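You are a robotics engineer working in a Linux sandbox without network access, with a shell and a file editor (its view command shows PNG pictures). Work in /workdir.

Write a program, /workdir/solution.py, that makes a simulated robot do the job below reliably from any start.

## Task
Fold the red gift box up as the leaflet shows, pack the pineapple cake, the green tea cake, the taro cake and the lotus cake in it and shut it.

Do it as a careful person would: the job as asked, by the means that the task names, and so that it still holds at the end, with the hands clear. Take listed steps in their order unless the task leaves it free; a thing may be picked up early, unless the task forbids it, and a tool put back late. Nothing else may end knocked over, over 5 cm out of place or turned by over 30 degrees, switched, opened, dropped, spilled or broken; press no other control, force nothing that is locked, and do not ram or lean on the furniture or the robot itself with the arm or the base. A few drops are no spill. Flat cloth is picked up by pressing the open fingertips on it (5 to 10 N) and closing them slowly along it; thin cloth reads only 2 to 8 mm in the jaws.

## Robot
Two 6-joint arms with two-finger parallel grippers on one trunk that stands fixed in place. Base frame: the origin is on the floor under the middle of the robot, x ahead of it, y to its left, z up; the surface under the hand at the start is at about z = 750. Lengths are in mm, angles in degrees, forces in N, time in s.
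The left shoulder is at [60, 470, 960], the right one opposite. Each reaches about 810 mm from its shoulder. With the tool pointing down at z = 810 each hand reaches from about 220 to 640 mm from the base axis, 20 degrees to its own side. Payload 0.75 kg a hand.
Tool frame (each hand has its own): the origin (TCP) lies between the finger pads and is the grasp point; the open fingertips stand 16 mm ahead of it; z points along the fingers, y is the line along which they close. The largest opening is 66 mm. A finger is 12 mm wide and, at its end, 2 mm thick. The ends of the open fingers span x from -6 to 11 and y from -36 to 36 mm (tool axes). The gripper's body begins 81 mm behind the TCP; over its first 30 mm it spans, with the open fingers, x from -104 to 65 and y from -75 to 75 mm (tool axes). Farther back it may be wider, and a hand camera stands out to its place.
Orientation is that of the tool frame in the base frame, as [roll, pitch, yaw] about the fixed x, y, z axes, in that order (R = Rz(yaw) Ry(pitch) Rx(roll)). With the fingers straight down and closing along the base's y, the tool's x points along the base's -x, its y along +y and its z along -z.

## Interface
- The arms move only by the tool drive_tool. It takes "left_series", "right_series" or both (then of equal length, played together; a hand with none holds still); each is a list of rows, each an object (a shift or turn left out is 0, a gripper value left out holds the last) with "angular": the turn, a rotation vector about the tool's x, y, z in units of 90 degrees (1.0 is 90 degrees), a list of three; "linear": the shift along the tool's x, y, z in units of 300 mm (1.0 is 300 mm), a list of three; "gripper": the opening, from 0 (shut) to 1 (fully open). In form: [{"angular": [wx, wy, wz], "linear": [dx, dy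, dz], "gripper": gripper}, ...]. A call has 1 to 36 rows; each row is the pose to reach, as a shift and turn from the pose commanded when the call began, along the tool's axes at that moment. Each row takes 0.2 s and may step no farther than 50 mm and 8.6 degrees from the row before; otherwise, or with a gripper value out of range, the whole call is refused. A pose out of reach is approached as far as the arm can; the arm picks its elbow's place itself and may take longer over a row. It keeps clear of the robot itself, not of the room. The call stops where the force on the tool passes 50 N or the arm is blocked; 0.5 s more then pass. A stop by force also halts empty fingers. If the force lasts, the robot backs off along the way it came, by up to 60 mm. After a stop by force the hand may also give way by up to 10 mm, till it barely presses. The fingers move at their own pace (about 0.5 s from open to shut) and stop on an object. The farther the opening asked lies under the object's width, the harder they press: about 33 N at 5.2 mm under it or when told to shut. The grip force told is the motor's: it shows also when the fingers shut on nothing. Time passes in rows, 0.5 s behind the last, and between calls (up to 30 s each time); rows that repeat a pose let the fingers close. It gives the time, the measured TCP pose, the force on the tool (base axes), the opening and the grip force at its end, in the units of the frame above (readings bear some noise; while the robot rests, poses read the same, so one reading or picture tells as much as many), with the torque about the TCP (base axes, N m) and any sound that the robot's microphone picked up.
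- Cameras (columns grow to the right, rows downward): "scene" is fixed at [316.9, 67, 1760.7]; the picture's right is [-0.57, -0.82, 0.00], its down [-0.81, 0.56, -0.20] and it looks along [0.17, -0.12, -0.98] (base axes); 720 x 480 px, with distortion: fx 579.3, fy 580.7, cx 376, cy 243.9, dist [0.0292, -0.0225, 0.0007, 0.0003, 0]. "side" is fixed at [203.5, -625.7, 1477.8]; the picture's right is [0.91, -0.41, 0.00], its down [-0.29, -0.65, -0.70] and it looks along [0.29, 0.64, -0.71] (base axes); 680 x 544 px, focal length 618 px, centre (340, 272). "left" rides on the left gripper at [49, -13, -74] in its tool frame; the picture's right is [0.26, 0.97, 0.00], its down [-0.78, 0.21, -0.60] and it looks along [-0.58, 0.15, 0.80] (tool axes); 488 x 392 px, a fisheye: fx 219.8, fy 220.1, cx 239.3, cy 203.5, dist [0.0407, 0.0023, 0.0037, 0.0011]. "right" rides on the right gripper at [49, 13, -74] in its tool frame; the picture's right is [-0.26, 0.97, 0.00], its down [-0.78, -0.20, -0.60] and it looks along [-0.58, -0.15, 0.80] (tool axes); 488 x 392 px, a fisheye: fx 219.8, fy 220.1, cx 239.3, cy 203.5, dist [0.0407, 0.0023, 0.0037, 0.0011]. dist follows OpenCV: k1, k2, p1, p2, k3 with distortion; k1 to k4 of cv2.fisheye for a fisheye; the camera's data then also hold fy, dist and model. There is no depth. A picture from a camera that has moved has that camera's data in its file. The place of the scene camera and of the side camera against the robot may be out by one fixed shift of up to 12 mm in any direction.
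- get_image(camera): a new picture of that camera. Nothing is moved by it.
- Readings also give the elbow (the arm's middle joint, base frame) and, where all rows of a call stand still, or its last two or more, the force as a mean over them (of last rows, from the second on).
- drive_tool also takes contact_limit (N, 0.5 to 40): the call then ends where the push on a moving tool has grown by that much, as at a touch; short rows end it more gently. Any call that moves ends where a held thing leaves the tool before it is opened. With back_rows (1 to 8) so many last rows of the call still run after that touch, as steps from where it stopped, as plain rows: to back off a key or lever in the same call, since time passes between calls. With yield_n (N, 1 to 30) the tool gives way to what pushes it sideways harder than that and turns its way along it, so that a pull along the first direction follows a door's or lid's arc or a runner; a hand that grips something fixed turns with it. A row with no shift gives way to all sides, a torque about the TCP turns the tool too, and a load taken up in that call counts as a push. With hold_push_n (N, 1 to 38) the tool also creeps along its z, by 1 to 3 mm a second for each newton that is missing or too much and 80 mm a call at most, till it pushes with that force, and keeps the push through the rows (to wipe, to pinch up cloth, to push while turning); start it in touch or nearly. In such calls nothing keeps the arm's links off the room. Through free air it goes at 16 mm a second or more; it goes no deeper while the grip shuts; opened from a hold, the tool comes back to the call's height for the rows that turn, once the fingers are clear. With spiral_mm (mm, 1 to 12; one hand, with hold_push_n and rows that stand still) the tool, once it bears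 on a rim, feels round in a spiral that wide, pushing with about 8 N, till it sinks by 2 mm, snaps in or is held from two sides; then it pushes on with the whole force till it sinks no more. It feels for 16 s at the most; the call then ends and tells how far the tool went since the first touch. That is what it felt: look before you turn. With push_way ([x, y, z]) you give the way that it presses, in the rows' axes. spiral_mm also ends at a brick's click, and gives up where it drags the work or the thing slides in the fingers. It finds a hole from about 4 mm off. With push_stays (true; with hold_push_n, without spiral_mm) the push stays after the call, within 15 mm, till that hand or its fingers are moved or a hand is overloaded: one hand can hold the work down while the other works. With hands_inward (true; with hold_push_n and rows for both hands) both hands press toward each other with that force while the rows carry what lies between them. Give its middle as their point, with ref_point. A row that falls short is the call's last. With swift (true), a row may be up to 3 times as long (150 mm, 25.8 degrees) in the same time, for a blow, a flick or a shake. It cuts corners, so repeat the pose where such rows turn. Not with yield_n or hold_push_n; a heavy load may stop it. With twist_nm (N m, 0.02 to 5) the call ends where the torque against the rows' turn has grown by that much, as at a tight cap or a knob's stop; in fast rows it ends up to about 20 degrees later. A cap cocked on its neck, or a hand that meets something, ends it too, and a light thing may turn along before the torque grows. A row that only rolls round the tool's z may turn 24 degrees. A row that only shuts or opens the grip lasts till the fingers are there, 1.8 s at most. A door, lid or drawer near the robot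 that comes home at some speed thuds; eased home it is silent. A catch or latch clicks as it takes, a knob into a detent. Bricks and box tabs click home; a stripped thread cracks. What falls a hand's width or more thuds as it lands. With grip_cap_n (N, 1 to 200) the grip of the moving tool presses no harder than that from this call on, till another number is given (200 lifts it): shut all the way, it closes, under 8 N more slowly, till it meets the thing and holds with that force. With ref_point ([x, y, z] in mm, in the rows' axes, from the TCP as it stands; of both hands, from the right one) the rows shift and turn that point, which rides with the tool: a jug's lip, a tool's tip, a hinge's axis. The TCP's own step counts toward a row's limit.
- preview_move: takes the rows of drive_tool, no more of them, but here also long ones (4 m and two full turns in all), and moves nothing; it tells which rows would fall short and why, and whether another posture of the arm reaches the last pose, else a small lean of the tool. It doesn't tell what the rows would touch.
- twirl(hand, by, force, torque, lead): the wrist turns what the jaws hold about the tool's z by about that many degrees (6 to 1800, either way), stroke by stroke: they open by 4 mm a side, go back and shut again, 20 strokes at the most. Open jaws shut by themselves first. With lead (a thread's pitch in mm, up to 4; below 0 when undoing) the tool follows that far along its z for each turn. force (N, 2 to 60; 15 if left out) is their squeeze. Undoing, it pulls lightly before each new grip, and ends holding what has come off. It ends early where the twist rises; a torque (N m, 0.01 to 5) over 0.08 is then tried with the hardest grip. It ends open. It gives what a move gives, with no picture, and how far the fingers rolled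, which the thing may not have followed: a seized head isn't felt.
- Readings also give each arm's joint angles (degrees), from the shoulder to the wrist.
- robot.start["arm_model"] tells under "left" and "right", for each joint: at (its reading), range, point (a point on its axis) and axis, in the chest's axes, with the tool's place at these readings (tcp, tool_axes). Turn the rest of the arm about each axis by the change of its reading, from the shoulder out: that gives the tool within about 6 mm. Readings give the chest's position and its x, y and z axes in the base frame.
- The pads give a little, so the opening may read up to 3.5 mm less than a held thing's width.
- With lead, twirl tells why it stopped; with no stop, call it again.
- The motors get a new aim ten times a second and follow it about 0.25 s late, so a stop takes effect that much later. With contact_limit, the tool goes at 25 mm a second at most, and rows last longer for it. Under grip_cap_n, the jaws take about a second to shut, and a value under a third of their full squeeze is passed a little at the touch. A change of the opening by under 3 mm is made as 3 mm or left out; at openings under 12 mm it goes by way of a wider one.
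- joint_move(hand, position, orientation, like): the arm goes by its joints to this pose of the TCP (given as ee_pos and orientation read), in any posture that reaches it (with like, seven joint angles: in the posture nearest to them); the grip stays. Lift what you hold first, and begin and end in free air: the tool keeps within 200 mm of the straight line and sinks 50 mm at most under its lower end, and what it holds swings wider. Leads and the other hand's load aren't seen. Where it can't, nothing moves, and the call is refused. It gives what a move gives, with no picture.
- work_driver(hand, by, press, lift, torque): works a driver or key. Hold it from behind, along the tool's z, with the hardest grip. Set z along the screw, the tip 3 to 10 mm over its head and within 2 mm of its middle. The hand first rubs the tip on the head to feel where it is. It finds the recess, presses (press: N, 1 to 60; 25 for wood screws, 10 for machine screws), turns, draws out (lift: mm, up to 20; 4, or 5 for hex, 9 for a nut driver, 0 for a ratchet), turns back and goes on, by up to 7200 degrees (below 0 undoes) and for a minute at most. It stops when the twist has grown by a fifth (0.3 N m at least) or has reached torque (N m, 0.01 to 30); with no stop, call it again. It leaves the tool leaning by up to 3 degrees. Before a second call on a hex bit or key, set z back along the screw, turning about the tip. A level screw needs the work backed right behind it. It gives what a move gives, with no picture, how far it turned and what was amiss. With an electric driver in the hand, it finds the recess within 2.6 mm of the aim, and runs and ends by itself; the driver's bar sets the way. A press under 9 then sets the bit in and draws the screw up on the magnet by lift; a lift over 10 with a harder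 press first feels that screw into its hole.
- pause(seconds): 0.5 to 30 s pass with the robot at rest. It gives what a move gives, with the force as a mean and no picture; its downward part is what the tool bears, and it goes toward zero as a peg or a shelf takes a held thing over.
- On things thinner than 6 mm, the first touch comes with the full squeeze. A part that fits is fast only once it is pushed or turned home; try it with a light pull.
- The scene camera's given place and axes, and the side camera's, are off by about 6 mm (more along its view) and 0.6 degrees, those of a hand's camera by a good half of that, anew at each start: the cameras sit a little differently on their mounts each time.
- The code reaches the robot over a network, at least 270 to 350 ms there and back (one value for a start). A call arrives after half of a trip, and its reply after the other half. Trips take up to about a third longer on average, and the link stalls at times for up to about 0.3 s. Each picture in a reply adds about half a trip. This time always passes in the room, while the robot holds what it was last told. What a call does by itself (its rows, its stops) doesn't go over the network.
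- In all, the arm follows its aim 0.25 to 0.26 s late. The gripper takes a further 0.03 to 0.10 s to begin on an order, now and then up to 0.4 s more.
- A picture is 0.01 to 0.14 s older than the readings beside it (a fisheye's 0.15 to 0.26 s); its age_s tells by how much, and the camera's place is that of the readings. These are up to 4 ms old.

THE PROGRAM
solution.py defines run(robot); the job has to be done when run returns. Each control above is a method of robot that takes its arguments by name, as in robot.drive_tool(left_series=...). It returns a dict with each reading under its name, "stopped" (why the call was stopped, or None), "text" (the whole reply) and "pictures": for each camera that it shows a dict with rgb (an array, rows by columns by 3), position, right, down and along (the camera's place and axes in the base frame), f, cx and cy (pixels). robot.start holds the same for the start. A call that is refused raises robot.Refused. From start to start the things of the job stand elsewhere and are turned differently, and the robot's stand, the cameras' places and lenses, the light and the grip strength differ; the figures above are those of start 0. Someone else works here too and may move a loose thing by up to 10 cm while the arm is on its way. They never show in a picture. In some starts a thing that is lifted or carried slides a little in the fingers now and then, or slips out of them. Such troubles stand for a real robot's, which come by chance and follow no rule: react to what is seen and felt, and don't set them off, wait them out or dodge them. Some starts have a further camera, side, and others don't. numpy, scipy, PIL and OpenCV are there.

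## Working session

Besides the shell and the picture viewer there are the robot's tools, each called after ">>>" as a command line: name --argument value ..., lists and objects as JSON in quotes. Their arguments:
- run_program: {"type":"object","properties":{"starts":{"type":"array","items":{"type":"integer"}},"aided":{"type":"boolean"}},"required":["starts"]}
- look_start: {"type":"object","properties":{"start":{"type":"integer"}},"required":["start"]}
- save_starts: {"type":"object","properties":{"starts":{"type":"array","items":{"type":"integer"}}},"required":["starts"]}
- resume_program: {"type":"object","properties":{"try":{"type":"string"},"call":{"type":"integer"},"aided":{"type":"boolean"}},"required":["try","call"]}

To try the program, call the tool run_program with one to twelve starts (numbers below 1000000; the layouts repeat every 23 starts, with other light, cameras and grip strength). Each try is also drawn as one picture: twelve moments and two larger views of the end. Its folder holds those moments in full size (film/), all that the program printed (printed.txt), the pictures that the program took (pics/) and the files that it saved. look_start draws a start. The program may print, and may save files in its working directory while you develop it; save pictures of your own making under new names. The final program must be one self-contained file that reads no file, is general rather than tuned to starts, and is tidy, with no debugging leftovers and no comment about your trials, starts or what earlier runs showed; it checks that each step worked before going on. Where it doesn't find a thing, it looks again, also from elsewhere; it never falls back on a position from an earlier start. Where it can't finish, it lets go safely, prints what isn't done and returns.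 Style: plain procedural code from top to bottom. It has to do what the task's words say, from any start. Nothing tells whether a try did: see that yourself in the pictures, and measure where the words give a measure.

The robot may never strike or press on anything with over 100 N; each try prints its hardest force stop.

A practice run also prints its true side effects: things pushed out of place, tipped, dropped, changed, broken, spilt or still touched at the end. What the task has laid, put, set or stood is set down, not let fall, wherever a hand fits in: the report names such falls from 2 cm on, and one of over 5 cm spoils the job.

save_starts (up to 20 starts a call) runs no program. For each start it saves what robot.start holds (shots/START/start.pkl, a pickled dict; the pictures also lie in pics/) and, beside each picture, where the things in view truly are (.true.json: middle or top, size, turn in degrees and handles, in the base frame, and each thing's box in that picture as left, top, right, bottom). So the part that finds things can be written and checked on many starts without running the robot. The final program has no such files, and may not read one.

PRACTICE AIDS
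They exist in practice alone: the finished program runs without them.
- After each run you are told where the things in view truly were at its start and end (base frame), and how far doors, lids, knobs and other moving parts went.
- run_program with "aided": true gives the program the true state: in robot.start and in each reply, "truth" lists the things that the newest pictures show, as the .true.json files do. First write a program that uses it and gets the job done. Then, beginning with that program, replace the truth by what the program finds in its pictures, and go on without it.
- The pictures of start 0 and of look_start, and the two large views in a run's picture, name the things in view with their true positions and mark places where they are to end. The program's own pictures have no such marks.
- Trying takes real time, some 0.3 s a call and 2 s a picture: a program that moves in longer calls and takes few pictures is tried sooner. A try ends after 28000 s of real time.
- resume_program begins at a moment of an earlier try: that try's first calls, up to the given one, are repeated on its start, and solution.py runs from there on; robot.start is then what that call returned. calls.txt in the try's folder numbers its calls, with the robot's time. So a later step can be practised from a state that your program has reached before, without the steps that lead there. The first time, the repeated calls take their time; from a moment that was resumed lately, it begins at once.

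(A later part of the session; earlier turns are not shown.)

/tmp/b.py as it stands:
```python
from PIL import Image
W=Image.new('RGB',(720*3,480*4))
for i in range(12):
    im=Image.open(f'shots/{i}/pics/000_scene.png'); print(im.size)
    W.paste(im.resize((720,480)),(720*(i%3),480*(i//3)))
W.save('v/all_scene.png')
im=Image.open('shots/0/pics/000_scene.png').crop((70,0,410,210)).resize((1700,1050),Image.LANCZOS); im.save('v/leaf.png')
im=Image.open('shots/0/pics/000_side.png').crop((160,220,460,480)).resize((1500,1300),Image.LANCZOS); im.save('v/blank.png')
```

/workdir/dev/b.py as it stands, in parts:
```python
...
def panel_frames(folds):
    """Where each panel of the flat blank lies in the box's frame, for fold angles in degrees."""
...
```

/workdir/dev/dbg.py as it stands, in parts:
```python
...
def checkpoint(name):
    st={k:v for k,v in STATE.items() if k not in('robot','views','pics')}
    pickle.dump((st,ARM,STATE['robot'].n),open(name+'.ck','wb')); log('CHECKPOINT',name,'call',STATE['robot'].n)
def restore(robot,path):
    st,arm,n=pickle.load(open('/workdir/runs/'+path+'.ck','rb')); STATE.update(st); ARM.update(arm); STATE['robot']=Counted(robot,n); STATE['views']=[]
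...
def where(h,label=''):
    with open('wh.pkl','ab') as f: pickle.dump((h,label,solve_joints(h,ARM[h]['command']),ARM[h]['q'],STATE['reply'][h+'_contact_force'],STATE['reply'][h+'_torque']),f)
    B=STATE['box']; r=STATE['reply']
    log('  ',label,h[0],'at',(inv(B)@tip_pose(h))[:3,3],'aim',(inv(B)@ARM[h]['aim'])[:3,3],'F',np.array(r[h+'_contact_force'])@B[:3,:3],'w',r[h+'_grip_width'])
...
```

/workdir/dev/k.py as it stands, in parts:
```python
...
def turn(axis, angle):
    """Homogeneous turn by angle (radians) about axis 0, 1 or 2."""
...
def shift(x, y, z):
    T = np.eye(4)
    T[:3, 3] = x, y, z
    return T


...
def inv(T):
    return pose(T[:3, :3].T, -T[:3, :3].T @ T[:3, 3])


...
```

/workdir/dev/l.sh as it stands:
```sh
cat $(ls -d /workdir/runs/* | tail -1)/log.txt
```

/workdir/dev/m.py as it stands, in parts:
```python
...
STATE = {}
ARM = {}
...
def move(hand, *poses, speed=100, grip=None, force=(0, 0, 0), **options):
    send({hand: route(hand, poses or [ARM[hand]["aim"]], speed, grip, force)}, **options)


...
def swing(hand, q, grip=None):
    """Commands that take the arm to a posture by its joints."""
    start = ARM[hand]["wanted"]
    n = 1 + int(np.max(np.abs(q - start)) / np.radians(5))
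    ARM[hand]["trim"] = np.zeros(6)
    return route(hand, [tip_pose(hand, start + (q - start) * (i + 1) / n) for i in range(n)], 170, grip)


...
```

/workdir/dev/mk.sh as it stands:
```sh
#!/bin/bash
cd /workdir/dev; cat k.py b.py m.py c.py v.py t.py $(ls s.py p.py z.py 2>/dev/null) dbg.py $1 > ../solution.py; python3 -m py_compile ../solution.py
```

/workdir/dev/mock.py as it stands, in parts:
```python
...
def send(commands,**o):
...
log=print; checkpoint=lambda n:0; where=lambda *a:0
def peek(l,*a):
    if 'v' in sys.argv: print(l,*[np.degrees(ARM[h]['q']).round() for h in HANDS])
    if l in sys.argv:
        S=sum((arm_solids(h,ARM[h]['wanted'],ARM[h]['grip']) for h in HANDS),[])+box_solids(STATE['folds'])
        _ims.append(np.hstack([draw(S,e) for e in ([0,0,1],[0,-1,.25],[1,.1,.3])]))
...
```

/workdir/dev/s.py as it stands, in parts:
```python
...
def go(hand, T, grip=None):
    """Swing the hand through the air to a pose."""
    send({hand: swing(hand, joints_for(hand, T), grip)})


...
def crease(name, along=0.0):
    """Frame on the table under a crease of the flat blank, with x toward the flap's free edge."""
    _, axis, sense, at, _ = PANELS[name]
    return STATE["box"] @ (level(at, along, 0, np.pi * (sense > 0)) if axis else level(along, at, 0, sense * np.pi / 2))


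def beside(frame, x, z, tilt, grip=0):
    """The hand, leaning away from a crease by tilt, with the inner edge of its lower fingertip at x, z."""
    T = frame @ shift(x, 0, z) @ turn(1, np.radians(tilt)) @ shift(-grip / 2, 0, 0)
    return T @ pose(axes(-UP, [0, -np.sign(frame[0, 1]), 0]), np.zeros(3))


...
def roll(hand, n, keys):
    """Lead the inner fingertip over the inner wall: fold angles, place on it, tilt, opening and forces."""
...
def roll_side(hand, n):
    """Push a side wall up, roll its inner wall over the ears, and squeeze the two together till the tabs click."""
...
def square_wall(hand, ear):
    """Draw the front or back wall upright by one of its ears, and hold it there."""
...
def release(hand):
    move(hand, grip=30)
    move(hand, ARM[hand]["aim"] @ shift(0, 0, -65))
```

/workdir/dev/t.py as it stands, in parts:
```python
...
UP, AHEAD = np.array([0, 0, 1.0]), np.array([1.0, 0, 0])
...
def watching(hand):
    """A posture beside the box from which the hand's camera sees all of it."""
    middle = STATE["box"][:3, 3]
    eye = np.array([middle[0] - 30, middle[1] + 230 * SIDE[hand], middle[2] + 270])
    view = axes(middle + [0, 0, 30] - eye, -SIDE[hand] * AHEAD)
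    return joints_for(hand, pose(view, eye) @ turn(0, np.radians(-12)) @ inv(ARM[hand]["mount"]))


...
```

>>> resume_program --try "030_start21" --call 267 --aided true

```text
start 21: the program ran to its end; ended at 583 s after 67 calls; force stops 0; side effects: gift box left back ear is still touched; gift box right inner is still touched; picture: runs/034_start21/film.png
truly, at the start (base frame, mm): red gift box middle [356.0, 37.0, 748.0], turned -89.0 degrees; pineapple cake middle [311.0, 292.0, 757.0], turned -75.0 degrees; red gift box inside top [360.0, 37.0, 749.0], turned -89.0 degrees; green tea cake middle [508.0, 267.0, 757.0], turned 103.0 degrees; taro cake middle [426.0, -216.0, 757.0], turned -149.0 degrees; lotus cake middle [440.0, -312.0, 757.0], turned -125.0 degrees; red gift box right inner wall middle [360.0, -137.0, 748.0], turned to 0.0 degrees (shut 90.0, open 0.0); red gift box right wall top middle [359.0, -108.0, 748.0], turned to 0.0 degrees (shut 90.0, open 0.0); red gift box right outer wall middle [359.0, -78.0, 748.0], turned to -0.0 degrees (shut 90.0, open 0.0); red gift box right front ear middle [280.0, -73.0, 748.0], turned to -0.0 degrees (shut 90.0, open 0.0); red gift box right back ear middle [438.0, -70.0, 748.0], turned to 0.0 degrees (shut 90.0, open 0.0); red gift box front wall middle [276.0, 35.0, 748.0], turned to 0.0 degrees (shut 90.0, open 0.0); red gift box left front ear middle [275.0, 144.0, 748.0], turned to -0.0 degrees (shut 90.0, open 0.0); red gift box left outer wall middle [354.0, 152.0, 748.0], turned to -0.0 degrees (shut 90.0, open 0.0); red gift box left wall top middle [353.0, 182.0, 748.0], turned to 0.0 degrees (shut 90.0, open 0.0); red gift box left inner wall middle [353.0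, 211.0, 748.0], turned to 0.0 degrees (shut 90.0, open 0.0)
truly, at the end (base frame, mm): red gift box middle [408.0, -9.0, 748.0], turned 87.0 degrees; pineapple cake middle [311.0, 292.0, 757.0], turned -75.0 degrees; red gift box inside top [404.0, -9.0, 749.0], turned 87.0 degrees; green tea cake middle [508.0, 267.0, 757.0], turned 103.0 degrees; taro cake middle [431.0, -231.0, 757.0], turned -167.0 degrees; lotus cake middle [440.0, -312.0, 757.0], turned -125.0 degrees; red gift box right wall top middle [412.0, 75.0, 801.0], turned to 86.6 degrees (shut 90.0, open 0.0); red gift box left back ear middle [374.0, -91.0, 772.0], turned to 94.6 degrees (shut 90.0, open 0.0); red gift box right outer wall middle [413.0, 79.0, 775.0], turned to 90.5 degrees (shut 90.0, open 0.0); red gift box right inner wall middle [412.0, 60.0, 778.0], turned to 67.1 degrees (shut 90.0, open 0.0); red gift box right back ear middle [383.0, 76.0, 772.0], turned to 91.5 degrees (shut 90.0, open 0.0); red gift box right front ear middle [446.0, 73.0, 775.0], turned to 90.6 degrees (shut 90.0, open 0.0); red gift box left outer wall middle [402.0, -124.0, 748.0], turned to 0.8 degrees (shut 90.0, open 0.0); red gift box left front ear middle [437.0, -100.0, 775.0], turned to 81.1 degrees (shut 90.0, open 0.0); red gift box left wall top middle [401.0, -154.0, 749.0], turned to 0.1 degrees (shut 90.0, open 0.0); red gift box back wall middle [355.0, -7.0, 774.0], turned to 91.5 degrees (shut 90.0, open 0.0)
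truly, parts that move: red gift box right inner wall turns from 90 (shut) to 0 (open) degrees: 0 at the start, 0 to 67.5 on the way, 67.1 at the end; red gift box right wall top turns from 90 (shut) to 0 (open) degrees: 0 at the start, 0 to 94.4 on the way, 86.6 at the end; red gift box right outer wall turns from 90 (shut) to 0 (open) degrees: -0 at the start, -0 to 93.3 on the way, 90.5 at the end; red gift box right front ear turns from 90 (shut) to 0 (open) degrees: -0 at the start, -0 to 140.4 on the way, 90.6 at the end; red gift box right back ear turns from 90 (shut) to 0 (open) degrees: 0 at the start, 0 to 106 on the way, 91.5 at the end; red gift box front wall turns from 90 (shut) to 0 (open) degrees: 0 at the start, 0 to 88.4 on the way, 88 at the end; red gift box left front ear turns from 90 (shut) to 0 (open) degrees: -0 at the start, -0 to 89.4 on the way, 81.1 at the end; red gift box left outer wall turns from 90 (shut) to 0 (open) degrees: -0 at the start, -0 to 1 on the way, 0.8 at the end
```

```bash
cd /workdir; dev/l.sh
```

```text
    r at [-84.1 -22.1  23.3] aim [-85. -22.  24.] F [ 7.4 -7.1 -1.4] w 1.9
#0 sq: back=76 bear-=90 fear-=89 front=88 lid=-45 | box 406 -1 748 90 t0
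    r at [-85.6  22.9  23.1] aim [-85.  22.  24.] F [-6.5  5.3  5.4] w 1.9
#1 sq: back=90 fear-=81 | box 404 -3 748 90 t0
    l at [90.5  2.5 42.6] aim [88.9  0.  48.4] F [ 0.7  3.4 10.5] w 27.6
#2 p1: bear+=89 fear+=89 inner+=67 outer+=89 top+=94 | box 404 -3 748 90 t0
    l at [86.9  1.8 61.7] aim [88.6 -0.  59.5] F [-2.7 -1.8 -2.9] w 30.2
#3 rel: fear+=87 inner+=36 outer+=71 top+=61 | box 403 -2 748 91 t0
CHECKPOINT top call 303
    l at [68.4 -1.7 62. ] aim [69.9 -0.  57.1] F [6.7 4.9 5.5] w 46.3
#4 k: fear+=89 outer+=84 top+=58 | box 405 -4 748 90 t0
    l at [65.5 -4.2 59.8] aim [74.9  0.  30.4] F [ 5.7  7.3 29.1] w 33.1
#5 k: bear+=98 fear+=114 outer+=92 | box 406 -6 748 89 t0
    l at [69.4 -7.9 57.7] aim [80.9  0.  24.1] F [10.8  9.1 28.8] w 18.5
#6 k: bear+=102 bear-=93 fear+=132 top+=62 | box 407 -8 748 88 t0
    l at [72.4 -8.6 57.3] aim [85.4  0.  22.9] F [ 8.9  9.5 29. ] w 10.6
#7 k: back=77 bear+=105 fear+=140 top+=65 | box 408 -9 748 87 t0
    l at [72.7 -8.7 57.2] aim [85.4  0.  22.9] F [ 6.   5.3 33.7] w 9.4
#8 sq: inner+=32 top+=68 | box 408 -9 748 87 t0
    l at [72.8 -9.4 57. ] aim [85.4  0.  22.9] F [ 8.4  8.7 27. ] w 11.5
#9 g10: bear+=100 fear+=108 inner+=41 top+=65 | box 408 -9 748 87 t0
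    l at [73.7 -9.8 56.8] aim [85.4  0.  22.9] F [ 8.7  7.7 28.2] w 11.5
#10 wall: back=92 bear+=106 bear-=95 fear+=98 top+=67 | box 408 -9 748 87 t0
    l at [73.7 -9.9 56.8] aim [85.4  0.  22.9] F [ 8.4  6.6 40. ] w 11.5
#11 down:  | box 408 -9 748 87 t0
    l at [73.7 -9.9 56.7] aim [85.4  0.  22.9] F [ 6.1  6.2 32.9] w 11.3
#12 g13:  | box 408 -9 748 87 t0
    l at [81.  -5.1 31.2] aim [85.4  0.  22.9] F [-1.9 -1.3  3.9] w 40.6
#13 g40: bear+=92 fear+=91 inner+=67 top+=86 | box 408 -9 748 87 t0
[]
```

```bash
cd /workdir/dev; cat > e11.py <<'E'
def wall_to(h,T,a): move(h,STATE['box']@panel_frames({'back':a-90})['back']@inv(STATE['box'])@T,speed=20,force=-12*UP)
def main(robot):
    restore(robot,'034_start21/top')
    T=ARM['right']['aim']
    h='left'
    def pk(l): where(h); peek(l,['scene',h])
    wall_to('right',T,75); STATE['talk']=1
    roll(h,'+',[[88,60,40,10,4,10,30,0,0],[90,55,40,30,6,18,62,0,0],[90,58,60,30,2,15,44,2,0],[90,60,80,33,1,8,36,3,0],[90,60,105,35,0,3,19,0,1],[90,60,120,35,0,1,9,0,0]])
    move(h,grip=0); pk('sq')
    checkpoint('sq')
    move(h,grip=10); pk('g10')
    wall_to('right',T,90); pk('wall')
    move(h,force=-10*UP); pk('down')
    move(h,grip=13); pk('g13')
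    move(h,grip=40); pk('g40')
    log(STATE['heard'])
E
./mk.sh e11.py; python3 mock.py
```

```text
[]
mock ok
```

>>> resume_program --try "034_start21" --call 303 --aided true

```text
start 21: the program ran to its end; ended at 573 s after 23 calls; force stops 0; side effects: gift box left back ear is still touched; gift box right side is still touched; gift box right inner is still touched; picture: runs/035_start21/film.png
truly, at the start (base frame, mm): red gift box middle [356.0, 37.0, 748.0], turned -89.0 degrees; pineapple cake middle [311.0, 292.0, 757.0], turned -75.0 degrees; red gift box inside top [360.0, 37.0, 749.0], turned -89.0 degrees; green tea cake middle [508.0, 267.0, 757.0], turned 103.0 degrees; taro cake middle [426.0, -216.0, 757.0], turned -149.0 degrees; lotus cake middle [440.0, -312.0, 757.0], turned -125.0 degrees; red gift box right inner wall middle [360.0, -137.0, 748.0], turned to 0.0 degrees (shut 90.0, open 0.0); red gift box right wall top middle [359.0, -108.0, 748.0], turned to 0.0 degrees (shut 90.0, open 0.0); red gift box right outer wall middle [359.0, -78.0, 748.0], turned to -0.0 degrees (shut 90.0, open 0.0); red gift box right front ear middle [280.0, -73.0, 748.0], turned to -0.0 degrees (shut 90.0, open 0.0); red gift box right back ear middle [438.0, -70.0, 748.0], turned to 0.0 degrees (shut 90.0, open 0.0); red gift box front wall middle [276.0, 35.0, 748.0], turned to 0.0 degrees (shut 90.0, open 0.0); red gift box left front ear middle [275.0, 144.0, 748.0], turned to -0.0 degrees (shut 90.0, open 0.0); red gift box left outer wall middle [354.0, 152.0, 748.0], turned to -0.0 degrees (shut 90.0, open 0.0); red gift box left wall top middle [353.0, 182.0, 748.0], turned to 0.0 degrees (shut 90.0, open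 0.0); red gift box left inner wall middle [353.0, 211.0, 748.0], turned to 0.0 degrees (shut 90.0, open 0.0)
truly, at the end (base frame, mm): red gift box middle [405.0, -7.0, 748.0], turned 88.0 degrees; pineapple cake middle [311.0, 292.0, 757.0], turned -75.0 degrees; red gift box inside top [401.0, -7.0, 749.0], turned 88.0 degrees; green tea cake middle [508.0, 267.0, 757.0], turned 103.0 degrees; taro cake middle [431.0, -229.0, 757.0], turned -165.0 degrees; lotus cake middle [440.0, -312.0, 757.0], turned -125.0 degrees; red gift box right wall top middle [408.0, 78.0, 803.0], turned to 59.5 degrees (shut 90.0, open 0.0); red gift box left back ear middle [371.0, -89.0, 774.0], turned to 93.9 degrees (shut 90.0, open 0.0); red gift box right inner wall middle [408.0, 74.0, 778.0], turned to 118.7 degrees (shut 90.0, open 0.0); red gift box right outer wall middle [408.0, 81.0, 775.0], turned to 90.4 degrees (shut 90.0, open 0.0); red gift box right front ear middle [440.0, 77.0, 775.0], turned to 89.9 degrees (shut 90.0, open 0.0); red gift box right back ear middle [376.0, 79.0, 774.0], turned to 89.9 degrees (shut 90.0, open 0.0); red gift box left outer wall middle [402.0, -122.0, 748.0], turned to 0.8 degrees (shut 90.0, open 0.0); red gift box left front ear middle [435.0, -96.0, 775.0], turned to 81.2 degrees (shut 90.0, open 0.0); red gift box left wall top middle [401.0, -152.0, 749.0], turned to 0.1 degrees (shut 90.0, open 0.0); red gift box back wall middle [350.0, -5.0, 774.0], turned to 86.4 degrees (shut 90.0, open 0.0)
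truly, parts that move: red gift box right inner wall turns from 90 (shut) to 0 (open) degrees: 0 at the start, 0 to 136.2 on the way, 118.7 at the end; red gift box right wall top turns from 90 (shut) to 0 (open) degrees: 0 at the start, -9.9 to 94.4 on the way, 59.5 at the end; red gift box right outer wall turns from 90 (shut) to 0 (open) degrees: -0 at the start, -0 to 90.5 on the way, 90.4 at the end; red gift box right front ear turns from 90 (shut) to 0 (open) degrees: -0 at the start, -0 to 90.5 on the way, 89.9 at the end; red gift box right back ear turns from 90 (shut) to 0 (open) degrees: 0 at the start, 0 to 100.8 on the way, 89.9 at the end; red gift box front wall turns from 90 (shut) to 0 (open) degrees: 0 at the start, 0 to 88.4 on the way, 88 at the end; red gift box left front ear turns from 90 (shut) to 0 (open) degrees: -0 at the start, -0 to 89.4 on the way, 81.2 at the end; red gift box left outer wall turns from 90 (shut) to 0 (open) degrees: -0 at the start, -0 to 1 on the way, 0.8 at the end
EXC
```

```bash
cd /workdir; dev/l.sh
```

```text
    l at [82.8 -0.4 54.5] aim [81.8 -0.  53.7] F [-4.7 -5.5 -1.9] w 61.7
#0 k: bear+=88 bear-=90 fear+=87 fear-=81 inner+=39 outer+=72 top+=62 | box 404 -4 748 90 t0
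    l at [74.3 -1.9 48.1] aim [75.7 -0.  41.5] F [ 5.4  5.8 10.5] w 45.1
#1 k: bear+=99 inner+=60 outer+=79 top+=50 | box 405 -4 748 90 t0
    l at [70.9 -2.2 45.8] aim [77.2 -0.  31.8] F [ 3.7  6.6 15.1] w 39.8
#2 k: fear+=89 inner+=101 outer+=85 top+=14 | box 405 -4 748 90 t0
    l at [68.7 -2.5 44.7] aim [81.4  0.  24.1] F [ 3.5  5.6 19.1] w 36.5
#3 k: bear+=97 inner+=126 outer+=89 top+=-10 | box 404 -5 748 89 t0
    l at [73.2 -2.6 43.6] aim [85.4  0.  22.9] F [ 4.2  6.8 18.8] w 28.1
#4 k: bear+=90 inner+=130 outer+=90 top+=16 | box 405 -6 748 89 t0
    l at [77.8 -4.7 43.2] aim [85.4  0.  22.9] F [ 6.8  6.9 20.7] w 13.2
#5 sq: bear-=91 fear+=90 inner+=126 top+=33 | box 405 -7 748 88 t0
CHECKPOINT sq call 322
    l at [77.9 -5.1 43.1] aim [85.4  0.  22.9] F [ 3.3  4.1 21.9] w 12.5
#6 g10: inner+=123 top+=36 | box 405 -7 748 88 t0
   ! 326 stopped in row 6 (left hand): the held thing left the tool; the commanded pose is now the measured one
Traceback (most recent call last):
  File "solution.py", line 980, in run
    try: main(robot)
         ~~~~^^^^^^^
  File "solution.py", line 1000, in main
    wall_to('right',T,90); pk('wall')
    ~~~~~~~^^^^^^^^^^^^^^
  File "solution.py", line 989, in wall_to
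    def wall_to(h,T,a): move(h,STATE['box']@panel_frames({'back':a-90})['back']@inv(STATE['box'])@T,speed=20,force=-12*UP)
                        ~~~~^^^^^^^^^^^^^^^^^^^^^^^^^^^^^^^^^^^^^^^^^^^^^^^^^^^^^^^^^^^^^^^^^^^^^^^^^^^^^^^^^^^^^^^^^^^^^^
  File "solution.py", line 370, in move
    send({hand: route(hand, poses or [ARM[hand]["aim"]], speed, grip, force)}, **options)
    ~~~~^^^^^^^^^^^^^^^^^^^^^^^^^^^^^^^^^^^^^^^^^^^^^^^^^^^^^^^^^^^^^^^^^^^^^^^^^^^^^^^^^
  File "solution.py", line 348, in send
    raise Trouble("a move was stopped: %s" % reply["stopped"])
<run_path>.Trouble: a move was stopped: stopped in row 6 (left hand): the held thing left the tool; the commanded pose is now the measured one
```

```bash
cd /workdir/dev; cat > e11.py <<'E'
def main(robot):
    restore(robot,'034_start21/top')
    h='left'
    def pk(l): where(h); peek(l,['scene',h])
    STATE['talk']=1
    roll(h,'+',[[88,60,40,10,4,10,30,0,0],[90,55,40,30,6,18,62,0,0],[90,75,50,38,2,12,52,2,0],[90,90,62,45,0,6,42,4,0],
       [90,80,85,45,0,3,32,10,-5],[90,66,114,45,0,0,24,12,-6],[90,66,114,45,0,0,24,12,0],[90,90,90,45,0,0,24,8,10]])
    move(h,grip=50); pk('g50')
    log(STATE['heard'])
E
./mk.sh e11.py; python3 mock.py
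```

```text
[]
mock ok
```

>>> resume_program --try "034_start21" --call 303 --aided true

```text
start 21: the program ran to its end; ended at 573 s after 24 calls; force stops 0; side effects: gift box left back ear is still touched; gift box right inner is still touched; picture: runs/036_start21/film.png
truly, at the start (base frame, mm): red gift box middle [356.0, 37.0, 748.0], turned -89.0 degrees; pineapple cake middle [311.0, 292.0, 757.0], turned -75.0 degrees; red gift box inside top [360.0, 37.0, 749.0], turned -89.0 degrees; green tea cake middle [508.0, 267.0, 757.0], turned 103.0 degrees; taro cake middle [426.0, -216.0, 757.0], turned -149.0 degrees; lotus cake middle [440.0, -312.0, 757.0], turned -125.0 degrees; red gift box right inner wall middle [360.0, -137.0, 748.0], turned to 0.0 degrees (shut 90.0, open 0.0); red gift box right wall top middle [359.0, -108.0, 748.0], turned to 0.0 degrees (shut 90.0, open 0.0); red gift box right outer wall middle [359.0, -78.0, 748.0], turned to -0.0 degrees (shut 90.0, open 0.0); red gift box right front ear middle [280.0, -73.0, 748.0], turned to -0.0 degrees (shut 90.0, open 0.0); red gift box right back ear middle [438.0, -70.0, 748.0], turned to 0.0 degrees (shut 90.0, open 0.0); red gift box front wall middle [276.0, 35.0, 748.0], turned to 0.0 degrees (shut 90.0, open 0.0); red gift box left front ear middle [275.0, 144.0, 748.0], turned to -0.0 degrees (shut 90.0, open 0.0); red gift box left outer wall middle [354.0, 152.0, 748.0], turned to -0.0 degrees (shut 90.0, open 0.0); red gift box left wall top middle [353.0, 182.0, 748.0], turned to 0.0 degrees (shut 90.0, open 0.0); red gift box left inner wall middle [353.0, 211.0, 748.0], turned to 0.0 degrees (shut 90.0, open 0.0)
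truly, at the end (base frame, mm): red gift box middle [405.0, 1.0, 748.0], turned 90.0 degrees; pineapple cake middle [311.0, 292.0, 757.0], turned -75.0 degrees; red gift box inside top [401.0, 1.0, 749.0], turned 90.0 degrees; green tea cake middle [508.0, 267.0, 757.0], turned 103.0 degrees; taro cake middle [431.0, -227.0, 757.0], turned -162.0 degrees; lotus cake middle [440.0, -312.0, 757.0], turned -125.0 degrees; red gift box right outer wall middle [404.0, 90.0, 775.0], turned to 88.4 degrees (shut 90.0, open 0.0); red gift box left back ear middle [375.0, -85.0, 772.0], turned to 89.3 degrees (shut 90.0, open 0.0); red gift box right inner wall middle [404.0, 75.0, 779.0], turned to 93.9 degrees (shut 90.0, open 0.0); red gift box right wall top middle [404.0, 87.0, 802.0], turned to 67.6 degrees (shut 90.0, open 0.0); red gift box left outer wall middle [405.0, -114.0, 748.0], turned to 0.9 degrees (shut 90.0, open 0.0); red gift box left front ear middle [436.0, -88.0, 774.0], turned to 81.1 degrees (shut 90.0, open 0.0); red gift box left wall top middle [405.0, -144.0, 749.0], turned to 0.1 degrees (shut 90.0, open 0.0); red gift box left lid wing middle [316.0, -96.0, 840.0], turned to 1.0 degrees (shut 90.0, open 0.0); red gift box back wall middle [351.0, 1.0, 775.0], turned to 91.7 degrees (shut 90.0, open 0.0); red gift box left inner wall middle [405.0, -173.0, 749.0], turned to 0.0 degrees (shut 90.0, open 0.0)
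truly, parts that move: red gift box right inner wall turns from 90 (shut) to 0 (open) degrees: 0 at the start, 0 to 118 on the way, 93.9 at the end; red gift box right wall top turns from 90 (shut) to 0 (open) degrees: 0 at the start, 0 to 68.8 on the way, 67.6 at the end; red gift box right outer wall turns from 90 (shut) to 0 (open) degrees: -0 at the start, -0 to 90.4 on the way, 88.4 at the end; red gift box right front ear turns from 90 (shut) to 0 (open) degrees: -0 at the start, -0 to 99.1 on the way, 89.3 at the end; red gift box right back ear turns from 90 (shut) to 0 (open) degrees: 0 at the start, 0 to 89.9 on the way, 89.4 at the end; red gift box front wall turns from 90 (shut) to 0 (open) degrees: 0 at the start, 0 to 0 on the way, 0 at the end; red gift box left front ear turns from 90 (shut) to 0 (open) degrees: -0 at the start, -0 to 81.2 on the way, 81.1 at the end; red gift box left outer wall turns from 90 (shut) to 0 (open) degrees: -0 at the start, -0 to 1.8 on the way, 0.9 at the end
```

```bash
cd /workdir; dev/l.sh
```

```text
    l at [82.6  0.1 54.9] aim [81.8 -0.  53.7] F [-3.4 -5.2 -2.4] w 61.7
#0 k: bear+=89 bear-=89 fear+=87 fear-=81 inner+=40 outer+=72 top+=62 | box 404 -3 748 91 t0
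    l at [70.3 -1.4 36.6] aim [74.1  0.  32. ] F [1.3 2.2 4.4] w 51.1
#1 k: fear+=98 inner+=64 outer+=80 top+=58 | box 404 -3 748 91 t0
    l at [81.6  0.2 14. ] aim [80.   0.  13.4] F [0.7 3.8 1.4] w 42.2
#2 k: fear+=89 inner+=102 outer+=88 top+=52 | box 403 -2 748 91 t0
    l at [96.1 -4.7  9.4] aim [84.5 -0.  11.9] F [-1.5  4.3 -0.4] w 32.4
#3 k: inner+=118 outer+=90 top+=62 | box 406 -2 749 90 t1
    l at [97.5 -1.3 13.2] aim [92.6 -0.  12.4] F [-3.6  6.  -2.1] w 25.7
#4 k: bear-=88 outer-=2 | box 404 2 751 91 t2
    l at [98.1 -0.9 11.8] aim [92.6 -0.  12.4] F [-9.4  1.6  0.1] w 25.9
#5 k: inner+=116 top+=64 | box 404 3 750 91 t1
    l at [98.  -1.5  5.9] aim [92.  -0.   9.6] F [-2.4  3.6  7.4] w 25.2
#6 k: inner+=111 top+=69 | box 404 3 748 91 t0
    l at [93.6  1.4  4.7] aim [92.  -0.   9.6] F [ 1.4  1.9 -0.1] w 50.2
#7 g50: bear-=89 inner+=94 outer+=88 | box 405 1 748 90 t0
[]
```

```bash
cd /workdir/dev; cat > e11.py <<'E'
def main(robot):
    restore(robot,'030_start21/pried')
    square_wall('right','fear-'); release('right')
    square_wall('right','bear-'); move('right',force=-16*UP)
    h='left'
    def pk(l): where(h); peek(l,['scene',h])
    roll_side(h,'+'); pk('p1')
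    checkpoint('J')
    STATE['talk']=1
    roll(h,'+',[[88,70,70,10,0,10,26,13,8],[90,95,62,25,0,4,24,4,4],[90,95,62,44,0,0,28,3,2],
       [90,88,72,44,0,0,30,8,-4],[90,78,88,44,0,0,28,10,-5],[90,70,108,44,0,0,24,8,-1],[90,90,90,44,0,0,24,6,6]])
    move(h,grip=50); pk('g50')
    log(STATE['heard'])
E
./mk.sh e11.py; python3 mock.py
```

```text
[]
mock ok
```

>>> resume_program --try "030_start21" --call 267 --aided true

```text
start 21: the program ran to its end; ended at 565 s after 53 calls; force stops 0; side effects: gift box left back ear is still touched; gift box right inner is still touched; picture: runs/037_start21/film.png
truly, at the start (base frame, mm): red gift box middle [356.0, 37.0, 748.0], turned -89.0 degrees; pineapple cake middle [311.0, 292.0, 757.0], turned -75.0 degrees; red gift box inside top [360.0, 37.0, 749.0], turned -89.0 degrees; green tea cake middle [508.0, 267.0, 757.0], turned 103.0 degrees; taro cake middle [426.0, -216.0, 757.0], turned -149.0 degrees; lotus cake middle [440.0, -312.0, 757.0], turned -125.0 degrees; red gift box right inner wall middle [360.0, -137.0, 748.0], turned to 0.0 degrees (shut 90.0, open 0.0); red gift box right wall top middle [359.0, -108.0, 748.0], turned to 0.0 degrees (shut 90.0, open 0.0); red gift box right outer wall middle [359.0, -78.0, 748.0], turned to -0.0 degrees (shut 90.0, open 0.0); red gift box right front ear middle [280.0, -73.0, 748.0], turned to -0.0 degrees (shut 90.0, open 0.0); red gift box right back ear middle [438.0, -70.0, 748.0], turned to 0.0 degrees (shut 90.0, open 0.0); red gift box front wall middle [276.0, 35.0, 748.0], turned to 0.0 degrees (shut 90.0, open 0.0); red gift box left front ear middle [275.0, 144.0, 748.0], turned to -0.0 degrees (shut 90.0, open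 0.0); red gift box left outer wall middle [354.0, 152.0, 748.0], turned to -0.0 degrees (shut 90.0, open 0.0); red gift box left wall top middle [353.0, 182.0, 748.0], turned to 0.0 degrees (shut 90.0, open 0.0); red gift box left inner wall middle [353.0, 211.0, 748.0], turned to 0.0 degrees (shut 90.0, open 0.0)
truly, at the end (base frame, mm): red gift box middle [401.0, 2.0, 748.0], turned 92.0 degrees; pineapple cake middle [311.0, 292.0, 757.0], turned -75.0 degrees; red gift box inside top [397.0, 2.0, 749.0], turned 92.0 degrees; green tea cake middle [508.0, 267.0, 757.0], turned 103.0 degrees; taro cake middle [432.0, -227.0, 757.0], turned -163.0 degrees; lotus cake middle [440.0, -312.0, 757.0], turned -125.0 degrees; red gift box right outer wall middle [399.0, 91.0, 775.0], turned to 88.8 degrees (shut 90.0, open 0.0); red gift box left back ear middle [374.0, -85.0, 772.0], turned to 88.0 degrees (shut 90.0, open 0.0); red gift box right inner wall middle [399.0, 75.0, 777.0], turned to 67.5 degrees (shut 90.0, open 0.0); red gift box right front ear middle [431.0, 88.0, 775.0], turned to 89.3 degrees (shut 90.0, open 0.0); red gift box right wall top middle [399.0, 87.0, 801.0], turned to 92.3 degrees (shut 90.0, open 0.0); red gift box right back ear middle [369.0, 86.0, 773.0], turned to 89.4 degrees (shut 90.0, open 0.0); red gift box left outer wall middle [404.0, -113.0, 748.0], turned to 1.0 degrees (shut 90.0, open 0.0); red gift box left front ear middle [436.0, -86.0, 774.0], turned to 81.2 degrees (shut 90.0, open 0.0); red gift box left wall top middle [405.0, -143.0, 749.0], turned to 0.0 degrees (shut 90.0, open 0.0); red gift box left lid wing middle [315.0, -97.0, 840.0], turned to 1.0 degrees (shut 90.0, open 0.0)
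truly, parts that move: red gift box right inner wall turns from 90 (shut) to 0 (open) degrees: 0 at the start, 0 to 67.9 on the way, 67.5 at the end; red gift box right wall top turns from 90 (shut) to 0 (open) degrees: 0 at the start, 0 to 98.5 on the way, 92.3 at the end; red gift box right outer wall turns from 90 (shut) to 0 (open) degrees: -0 at the start, -0 to 90.5 on the way, 88.8 at the end; red gift box right front ear turns from 90 (shut) to 0 (open) degrees: -0 at the start, -0 to 90.1 on the way, 89.3 at the end; red gift box right back ear turns from 90 (shut) to 0 (open) degrees: 0 at the start, 0 to 90.1 on the way, 89.4 at the end; red gift box front wall turns from 90 (shut) to 0 (open) degrees: 0 at the start, 0 to 88.8 on the way, 88 at the end; red gift box left front ear turns from 90 (shut) to 0 (open) degrees: -0 at the start, -0 to 88.8 on the way, 81.2 at the end; red gift box left outer wall turns from 90 (shut) to 0 (open) degrees: -0 at the start, -0 to 1.5 on the way, 1 at the end
```

```bash
cd /workdir; dev/l.sh
```

```text
    r at [-84.9 -22.5  24. ] aim [-85. -22.  24.] F [ 6.1 -6.   0.4] w 1.9
#0 sq: back=75 bear-=90 fear-=88 front=89 lid=-45 | box 408 -1 748 89 t0
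    r at [-84.9  22.5  23.9] aim [-85.  22.  24.] F [-5.2  5.   3.9] w 1.9
#1 sq: back=89 fear-=81 | box 406 -2 748 90 t0
    l at [90.3  2.5 43.3] aim [88.9  0.  48.4] F [ 1.1  4.6 11.2] w 27.4
#2 p1: bear+=89 fear+=89 inner+=58 outer+=89 top+=98 | box 405 -3 748 90 t0
CHECKPOINT J call 299
    l at [84.   0.1 30.9] aim [82.4  0.  30.7] F [2.9 4.2 4.7] w 24.5
#3 k: inner+=62 | box 405 -3 748 90 t0
    l at [79.2 -1.2 14.8] aim [77.   0.  14.1] F [3.3 4.2 3.8] w 27.6
#4 k: inner+=64 top+=96 | box 405 -3 748 90 t0
    l at [80.7  0.5 14.5] aim [80.1  0.  14. ] F [-12.3  -3.   -3.9] w 28.8
#5 k:  | box 404 -2 748 91 t0
    l at [83.6  3.3 14.9] aim [83.6  0.  13.7] F [-12.9  -2.7  -3. ] w 28.8
#6 k: bear-=87 | box 402 1 748 92 t0
    l at [85.5  5.7 16.1] aim [90.9 -0.  13. ] F [-14.7  -2.7  -3.1] w 25.7
#7 k: inner+=68 top+=94 | box 400 4 749 92 t1
    l at [85.9  6.1 14.5] aim [92.  -0.  10.6] F [-11.   -2.    3.6] w 25.4
#8 k:  | box 400 4 748 92 t0
    l at [93.8  0.2 12.2] aim [92.  -0.  10.6] F [1.8 2.6 0.3] w 50.4
#9 g50:  | box 401 2 748 92 t0
[]
```

```bash
cd /workdir/dev; cat > e11.py <<'E'
def main(robot):
    restore(robot,'034_start21/top')
    h='left'
    def pk(l): where(h); peek(l,['scene',h])
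    roll(h,'+',[[88,60,40,10,4,10,30,0,0],[90,55,40,30,6,18,62,0,0],[90,75,50,38,2,12,52,2,0],[90,70,80,40,0,6,36,4,0],
       [90,62,110,40,0,0,16,2,0],[90,62,118,40,0,0,9,0,0]]); pk('in')
    move(h,grip=0); pk('sq')
    checkpoint('sq')
    T=ARM[h]['aim']; F=crease('outer+')@shift(0,0,54)
    for a in (5,10,15,20):
        w=45*np.sin(np.radians(a))/2
        move(h,F@turn(1,-np.radians(a))@shift(-w,0,0)@inv(F)@T,speed=20,force=-8*UP); pk('t%d'%a)
    move(h,grip=60); pk('g60')
    log(STATE['heard'])
E
./mk.sh e11.py; python3 mock.py
```

```text
  WARN ['main:1000'] {'hands': (9, 'bar', 'bar', '3/3')}
  WARN ['main:1000'] {'hands': (1, 'bar', 'bar', '3/3')}
  WARN ['main:1000'] {'hands': (-6, 'bar', 'bar', '3/3')}
  WARN ['main:1000'] {'hands': (-4, 'bar', 'bar', '1/3')}
  WARN ['main:1001'] {'hands': (1, 'bar', 'bar', '2/2')}
[]
mock ok
```

```bash
cd /workdir/dev; sed -i "s/    checkpoint('sq')/    release('right'); send({'right':swing('right',watching('right'),66)}); checkpoint('sq')/" e11.py; ./mk.sh e11.py; python3 mock.py
```

```text
[]
mock ok
```

>>> resume_program --try "034_start21" --call 303 --aided true

```text
start 21: the program ran to its end; ended at 583 s after 29 calls; force stops 0; side effects: none; picture: runs/038_start21/film.png
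truly, at the start (base frame, mm): red gift box middle [356.0, 37.0, 748.0], turned -89.0 degrees; pineapple cake middle [311.0, 292.0, 757.0], turned -75.0 degrees; red gift box inside top [360.0, 37.0, 749.0], turned -89.0 degrees; green tea cake middle [508.0, 267.0, 757.0], turned 103.0 degrees; taro cake middle [426.0, -216.0, 757.0], turned -149.0 degrees; lotus cake middle [440.0, -312.0, 757.0], turned -125.0 degrees; red gift box right inner wall middle [360.0, -137.0, 748.0], turned to 0.0 degrees (shut 90.0, open 0.0); red gift box right wall top middle [359.0, -108.0, 748.0], turned to 0.0 degrees (shut 90.0, open 0.0); red gift box right outer wall middle [359.0, -78.0, 748.0], turned to -0.0 degrees (shut 90.0, open 0.0); red gift box right front ear middle [280.0, -73.0, 748.0], turned to -0.0 degrees (shut 90.0, open 0.0); red gift box right back ear middle [438.0, -70.0, 748.0], turned to 0.0 degrees (shut 90.0, open 0.0); red gift box front wall middle [276.0, 35.0, 748.0], turned to 0.0 degrees (shut 90.0, open 0.0); red gift box left front ear middle [275.0, 144.0, 748.0], turned to -0.0 degrees (shut 90.0, open 0.0); red gift box left outer wall middle [354.0, 152.0, 748.0], turned to -0.0 degrees (shut 90.0, open 0.0); red gift box left wall top middle [353.0, 182.0, 748.0], turned to 0.0 degrees (shut 90.0, open 0.0); red gift box left inner wall middle [353.0, 211.0, 748.0], turned to 0.0 degrees (shut 90.0, open 0.0)
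truly, at the end (base frame, mm): red gift box middle [404.0, -4.0, 748.0], turned 90.0 degrees; pineapple cake middle [311.0, 292.0, 757.0], turned -75.0 degrees; red gift box inside top [400.0, -4.0, 749.0], turned 90.0 degrees; green tea cake middle [508.0, 267.0, 757.0], turned 103.0 degrees; taro cake middle [431.0, -227.0, 757.0], turned -162.0 degrees; lotus cake middle [440.0, -312.0, 757.0], turned -125.0 degrees; red gift box right outer wall middle [404.0, 84.0, 775.0], turned to 89.5 degrees (shut 90.0, open 0.0); red gift box right inner wall middle [404.0, 77.0, 774.0], turned to 86.1 degrees (shut 90.0, open 0.0); red gift box right wall top middle [404.0, 81.0, 801.0], turned to 93.1 degrees (shut 90.0, open 0.0); red gift box right back ear middle [375.0, 81.0, 772.0], turned to 89.5 degrees (shut 90.0, open 0.0); red gift box front wall middle [459.0, -4.0, 774.0], turned to 88.4 degrees (shut 90.0, open 0.0); red gift box back wall middle [351.0, -4.0, 774.0], turned to 91.4 degrees (shut 90.0, open 0.0); red gift box right lid wing middle [315.0, 92.0, 840.0], turned to 1.0 degrees (shut 90.0, open 0.0); red gift box lid middle [315.0, -4.0, 839.0], turned to -44.8 degrees (shut 90.0, open 0.0); red gift box left lid wing middle [315.0, -100.0, 840.0], turned to 1.0 degrees (shut 90.0, open 0.0); red gift box left back ear middle [374.0, -89.0, 772.0], turned to 88.9 degrees (shut 90.0, open 0.0)
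truly, parts that move: red gift box right inner wall turns from 90 (shut) to 0 (open) degrees: 0 at the start, 0 to 114.1 on the way, 86.1 at the end; red gift box right wall top turns from 90 (shut) to 0 (open) degrees: 0 at the start, 0 to 94.7 on the way, 93.1 at the end; red gift box right outer wall turns from 90 (shut) to 0 (open) degrees: -0 at the start, -0 to 90.5 on the way, 89.5 at the end; red gift box right front ear turns from 90 (shut) to 0 (open) degrees: -0 at the start, -0 to 99.3 on the way, 89.4 at the end; red gift box right back ear turns from 90 (shut) to 0 (open) degrees: 0 at the start, 0 to 89.9 on the way, 89.5 at the end; red gift box front wall turns from 90 (shut) to 0 (open) degrees: 0 at the start, 0 to 88.4 on the way, 88.4 at the end; red gift box left front ear turns from 90 (shut) to 0 (open) degrees: -0 at the start, -0 to 81.2 on the way, 81.2 at the end; red gift box left outer wall turns from 90 (shut) to 0 (open) degrees: -0 at the start, -0 to 1 on the way, 1 at the end
```

```bash
cd /workdir; dev/l.sh
```

```text
    l at [85.7 -0.4 16.8] aim [85.3  0.  17.8] F [-7.9 -8.  -4.7] w 12.7
#0 in: bear+=90 bear-=89 fear+=90 fear-=81 inner+=114 outer+=90 top+=66 | box 403 -2 749 91 t0
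    l at [85.6 -0.3 17.4] aim [85.3  0.  17.8] F [-4.2 -4.1  0.1] w 8.2
#1 sq:  | box 403 -2 749 91 t0
CHECKPOINT sq call 317
    l at [86.6 -0.8 16.2] aim [86.5  0.  17.5] F [6.5 4.4 5.3] w 8.6
#2 t5: back=91 front=88 inner+=107 lid=-45 top+=74 | box 403 -1 748 91 t0
    l at [86.3 -1.3 18.9] aim [87.8 -0.  17.1] F [6.2 4.3 7.7] w 9.6
#3 t10: inner+=102 top+=78 | box 404 -2 749 90 t1
   ! 324 heard: click, click
    l at [86. -4. 21.] aim [89.1  0.  16.7] F [ 7.1  4.5 10.1] w 12.0
#4 t15: inner+=94 top+=87 | box 405 -2 750 90 t2
    l at [86.5 -4.5 24. ] aim [90.6  0.  16.3] F [ 7.7  4.3 12.9] w 14.6
#5 t20: inner+=86 top+=95 | box 405 -3 752 90 t3
    l at [89.9 -0.2 16.3] aim [90.6  0.  16.3] F [ 7.9  5.6 -0.2] w 59.5
#6 g60: top+=93 | box 404 -4 748 90 t0
['heard: click, click']
```

```bash
cd /workdir/dev; cat > e11.py <<'E'
def main(robot):
    restore(robot,'030_start21/pried')
    square_wall('right','fear-'); release('right')
    square_wall('right','bear-'); move('right',force=-12*UP)
    h='left'; n='+'
    def pk(l): where(h); peek(l,['scene',h])
    frame = crease("outer" + n); inner=28
    go(h, beside(frame, 125, 80, 35), 0)
    move(h, beside(frame, 125, 18, 35))
    roll(h,n,[[0,0,inner,45,6,35,0,0,0],[0,0,inner,45,6,35,0,0,0],[40,10,inner+15,40,2,28,25,2,0],[88,12,inner+25,38,2,20,60,2,0],
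      [88,15,80,38,2,15,54,2,0],[90,20,110,40,1,10,42,2,0],[90,40,120,40,0,5,24,2,2],[90,55,120,40,0,0,12,0,2]]); pk('in')
    move(h,grip=0); pk('sq')
    release('right'); send({'right':swing('right',watching('right'),66)}); checkpoint('sq')
    T=ARM[h]['aim']; F=crease('outer+')@shift(0,0,54)
    for a in (5,10,15,20):
        w=45*np.sin(np.radians(a))/2
        move(h,F@turn(1,-np.radians(a))@shift(-w,0,0)@inv(F)@T,speed=20,force=-14*UP); pk('t%d'%a)
    move(h,grip=60); pk('g60')
    log(STATE['heard'])
E
./mk.sh e11.py; python3 mock.py
```

```text
[]
mock ok
```

>>> resume_program --try "030_start21" --call 267 --aided true

```text
start 21: the program ran to its end; ended at 565 s after 53 calls; force stops 0; side effects: none; picture: runs/039_start21/film.png
truly, at the start (base frame, mm): red gift box middle [356.0, 37.0, 748.0], turned -89.0 degrees; pineapple cake middle [311.0, 292.0, 757.0], turned -75.0 degrees; red gift box inside top [360.0, 37.0, 749.0], turned -89.0 degrees; green tea cake middle [508.0, 267.0, 757.0], turned 103.0 degrees; taro cake middle [426.0, -216.0, 757.0], turned -149.0 degrees; lotus cake middle [440.0, -312.0, 757.0], turned -125.0 degrees; red gift box right inner wall middle [360.0, -137.0, 748.0], turned to 0.0 degrees (shut 90.0, open 0.0); red gift box right wall top middle [359.0, -108.0, 748.0], turned to 0.0 degrees (shut 90.0, open 0.0); red gift box right outer wall middle [359.0, -78.0, 748.0], turned to -0.0 degrees (shut 90.0, open 0.0); red gift box right front ear middle [280.0, -73.0, 748.0], turned to -0.0 degrees (shut 90.0, open 0.0); red gift box right back ear middle [438.0, -70.0, 748.0], turned to 0.0 degrees (shut 90.0, open 0.0); red gift box front wall middle [276.0, 35.0, 748.0], turned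 to 0.0 degrees (shut 90.0, open 0.0); red gift box left front ear middle [275.0, 144.0, 748.0], turned to -0.0 degrees (shut 90.0, open 0.0); red gift box left outer wall middle [354.0, 152.0, 748.0], turned to -0.0 degrees (shut 90.0, open 0.0); red gift box left wall top middle [353.0, 182.0, 748.0], turned to 0.0 degrees (shut 90.0, open 0.0); red gift box left inner wall middle [353.0, 211.0, 748.0], turned to 0.0 degrees (shut 90.0, open 0.0)
truly, at the end (base frame, mm): red gift box middle [407.0, -10.0, 748.0], turned 90.0 degrees; pineapple cake middle [311.0, 292.0, 757.0], turned -75.0 degrees; red gift box inside top [403.0, -10.0, 749.0], turned 90.0 degrees; green tea cake middle [508.0, 267.0, 757.0], turned 103.0 degrees; taro cake middle [432.0, -232.0, 757.0], turned -168.0 degrees; lotus cake middle [440.0, -312.0, 757.0], turned -125.0 degrees; red gift box right outer wall middle [407.0, 78.0, 775.0], turned to 89.5 degrees (shut 90.0, open 0.0); red gift box right inner wall middle [407.0, 71.0, 775.0], turned to 90.4 degrees (shut 90.0, open 0.0); red gift box right wall top middle [407.0, 75.0, 801.0], turned to 88.8 degrees (shut 90.0, open 0.0); red gift box right front ear middle [438.0, 75.0, 774.0], turned to 89.4 degrees (shut 90.0, open 0.0); red gift box right back ear middle [377.0, 75.0, 773.0], turned to 89.5 degrees (shut 90.0, open 0.0); red gift box back wall middle [353.0, -10.0, 774.0], turned to 90.8 degrees (shut 90.0, open 0.0); red gift box front wall middle [462.0, -10.0, 774.0], turned to 88.0 degrees (shut 90.0, open 0.0); red gift box right lid wing middle [317.0, 86.0, 840.0], turned to 1.0 degrees (shut 90.0, open 0.0); red gift box lid middle [317.0, -10.0, 839.0], turned to -44.8 degrees (shut 90.0, open 0.0); red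 gift box left lid wing middle [316.0, -106.0, 840.0], turned to 1.0 degrees (shut 90.0, open 0.0)
truly, parts that move: red gift box right inner wall turns from 90 (shut) to 0 (open) degrees: 0 at the start, 0 to 139.9 on the way, 90.4 at the end; red gift box right wall top turns from 90 (shut) to 0 (open) degrees: 0 at the start, 0 to 90.3 on the way, 88.8 at the end; red gift box right outer wall turns from 90 (shut) to 0 (open) degrees: -0 at the start, -0 to 90.6 on the way, 89.5 at the end; red gift box right front ear turns from 90 (shut) to 0 (open) degrees: -0 at the start, -0 to 90.1 on the way, 89.4 at the end; red gift box right back ear turns from 90 (shut) to 0 (open) degrees: 0 at the start, 0 to 90.2 on the way, 89.5 at the end; red gift box front wall turns from 90 (shut) to 0 (open) degrees: 0 at the start, 0 to 88.5 on the way, 88 at the end; red gift box left front ear turns from 90 (shut) to 0 (open) degrees: -0 at the start, -0 to 88.7 on the way, 81.2 at the end; red gift box left outer wall turns from 90 (shut) to 0 (open) degrees: -0 at the start, -0 to 0.4 on the way, -0 at the end
```

```bash
cd /workdir; dev/l.sh
```

```text
    r at [-85.5 -22.1  22.8] aim [-85. -22.  24.] F [ 7.1 -6.1 -0.8] w 1.9
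#0 sq: back=75 bear-=90 fear-=88 front=88 lid=-45 | box 407 -2 748 89 t0
    r at [-84.7  23.4  23.3] aim [-85.  22.  24.] F [-5.8  5.8  7.3] w 1.9
#1 sq: back=89 fear-=81 | box 403 -1 748 91 t0
    l at [81.3  0.  23.7] aim [83.8  0.  18.8] F [6.4 6.1 8.3] w 16.1
#2 in: bear+=90 fear+=90 inner+=131 outer+=91 top+=34 | box 404 -2 748 91 t0
    l at [83.4 -1.  23.5] aim [83.8  0.  18.8] F [6.2 4.8 7.1] w 11.8
#3 sq: inner+=127 top+=47 | box 405 -2 748 91 t0
CHECKPOINT sq call 305
    l at [83.2 -2.1 23. ] aim [84.9  0.  18.4] F [ 4.3  2.3 18. ] w 8.4
#4 t5: back=91 inner+=118 top+=61 | box 405 -5 748 90 t0
    l at [83.7 -2.2 22.6] aim [86.1 -0.  17.9] F [ 6.5  6.2 16.7] w 9.8
#5 t10: inner+=111 top+=69 | box 405 -5 748 90 t0
   ! 312 heard: click, click
    l at [85.  -2.2 22.1] aim [87.4  0.  17.3] F [ 8.6  6.4 17.5] w 12.7
#6 t15: inner+=100 top+=80 | box 405 -5 748 90 t0
    l at [85.6 -2.7 21.7] aim [88.8  0.  16.7] F [ 8.   5.5 17.1] w 15.6
#7 t20: inner+=90 top+=90 | box 405 -5 748 90 t0
    l at [89.   0.5 16. ] aim [88.8  0.  16.7] F [-1.6 -1.5  0.4] w 60.5
#8 g60:  | box 407 -10 748 90 t0
['heard: click, click']
```

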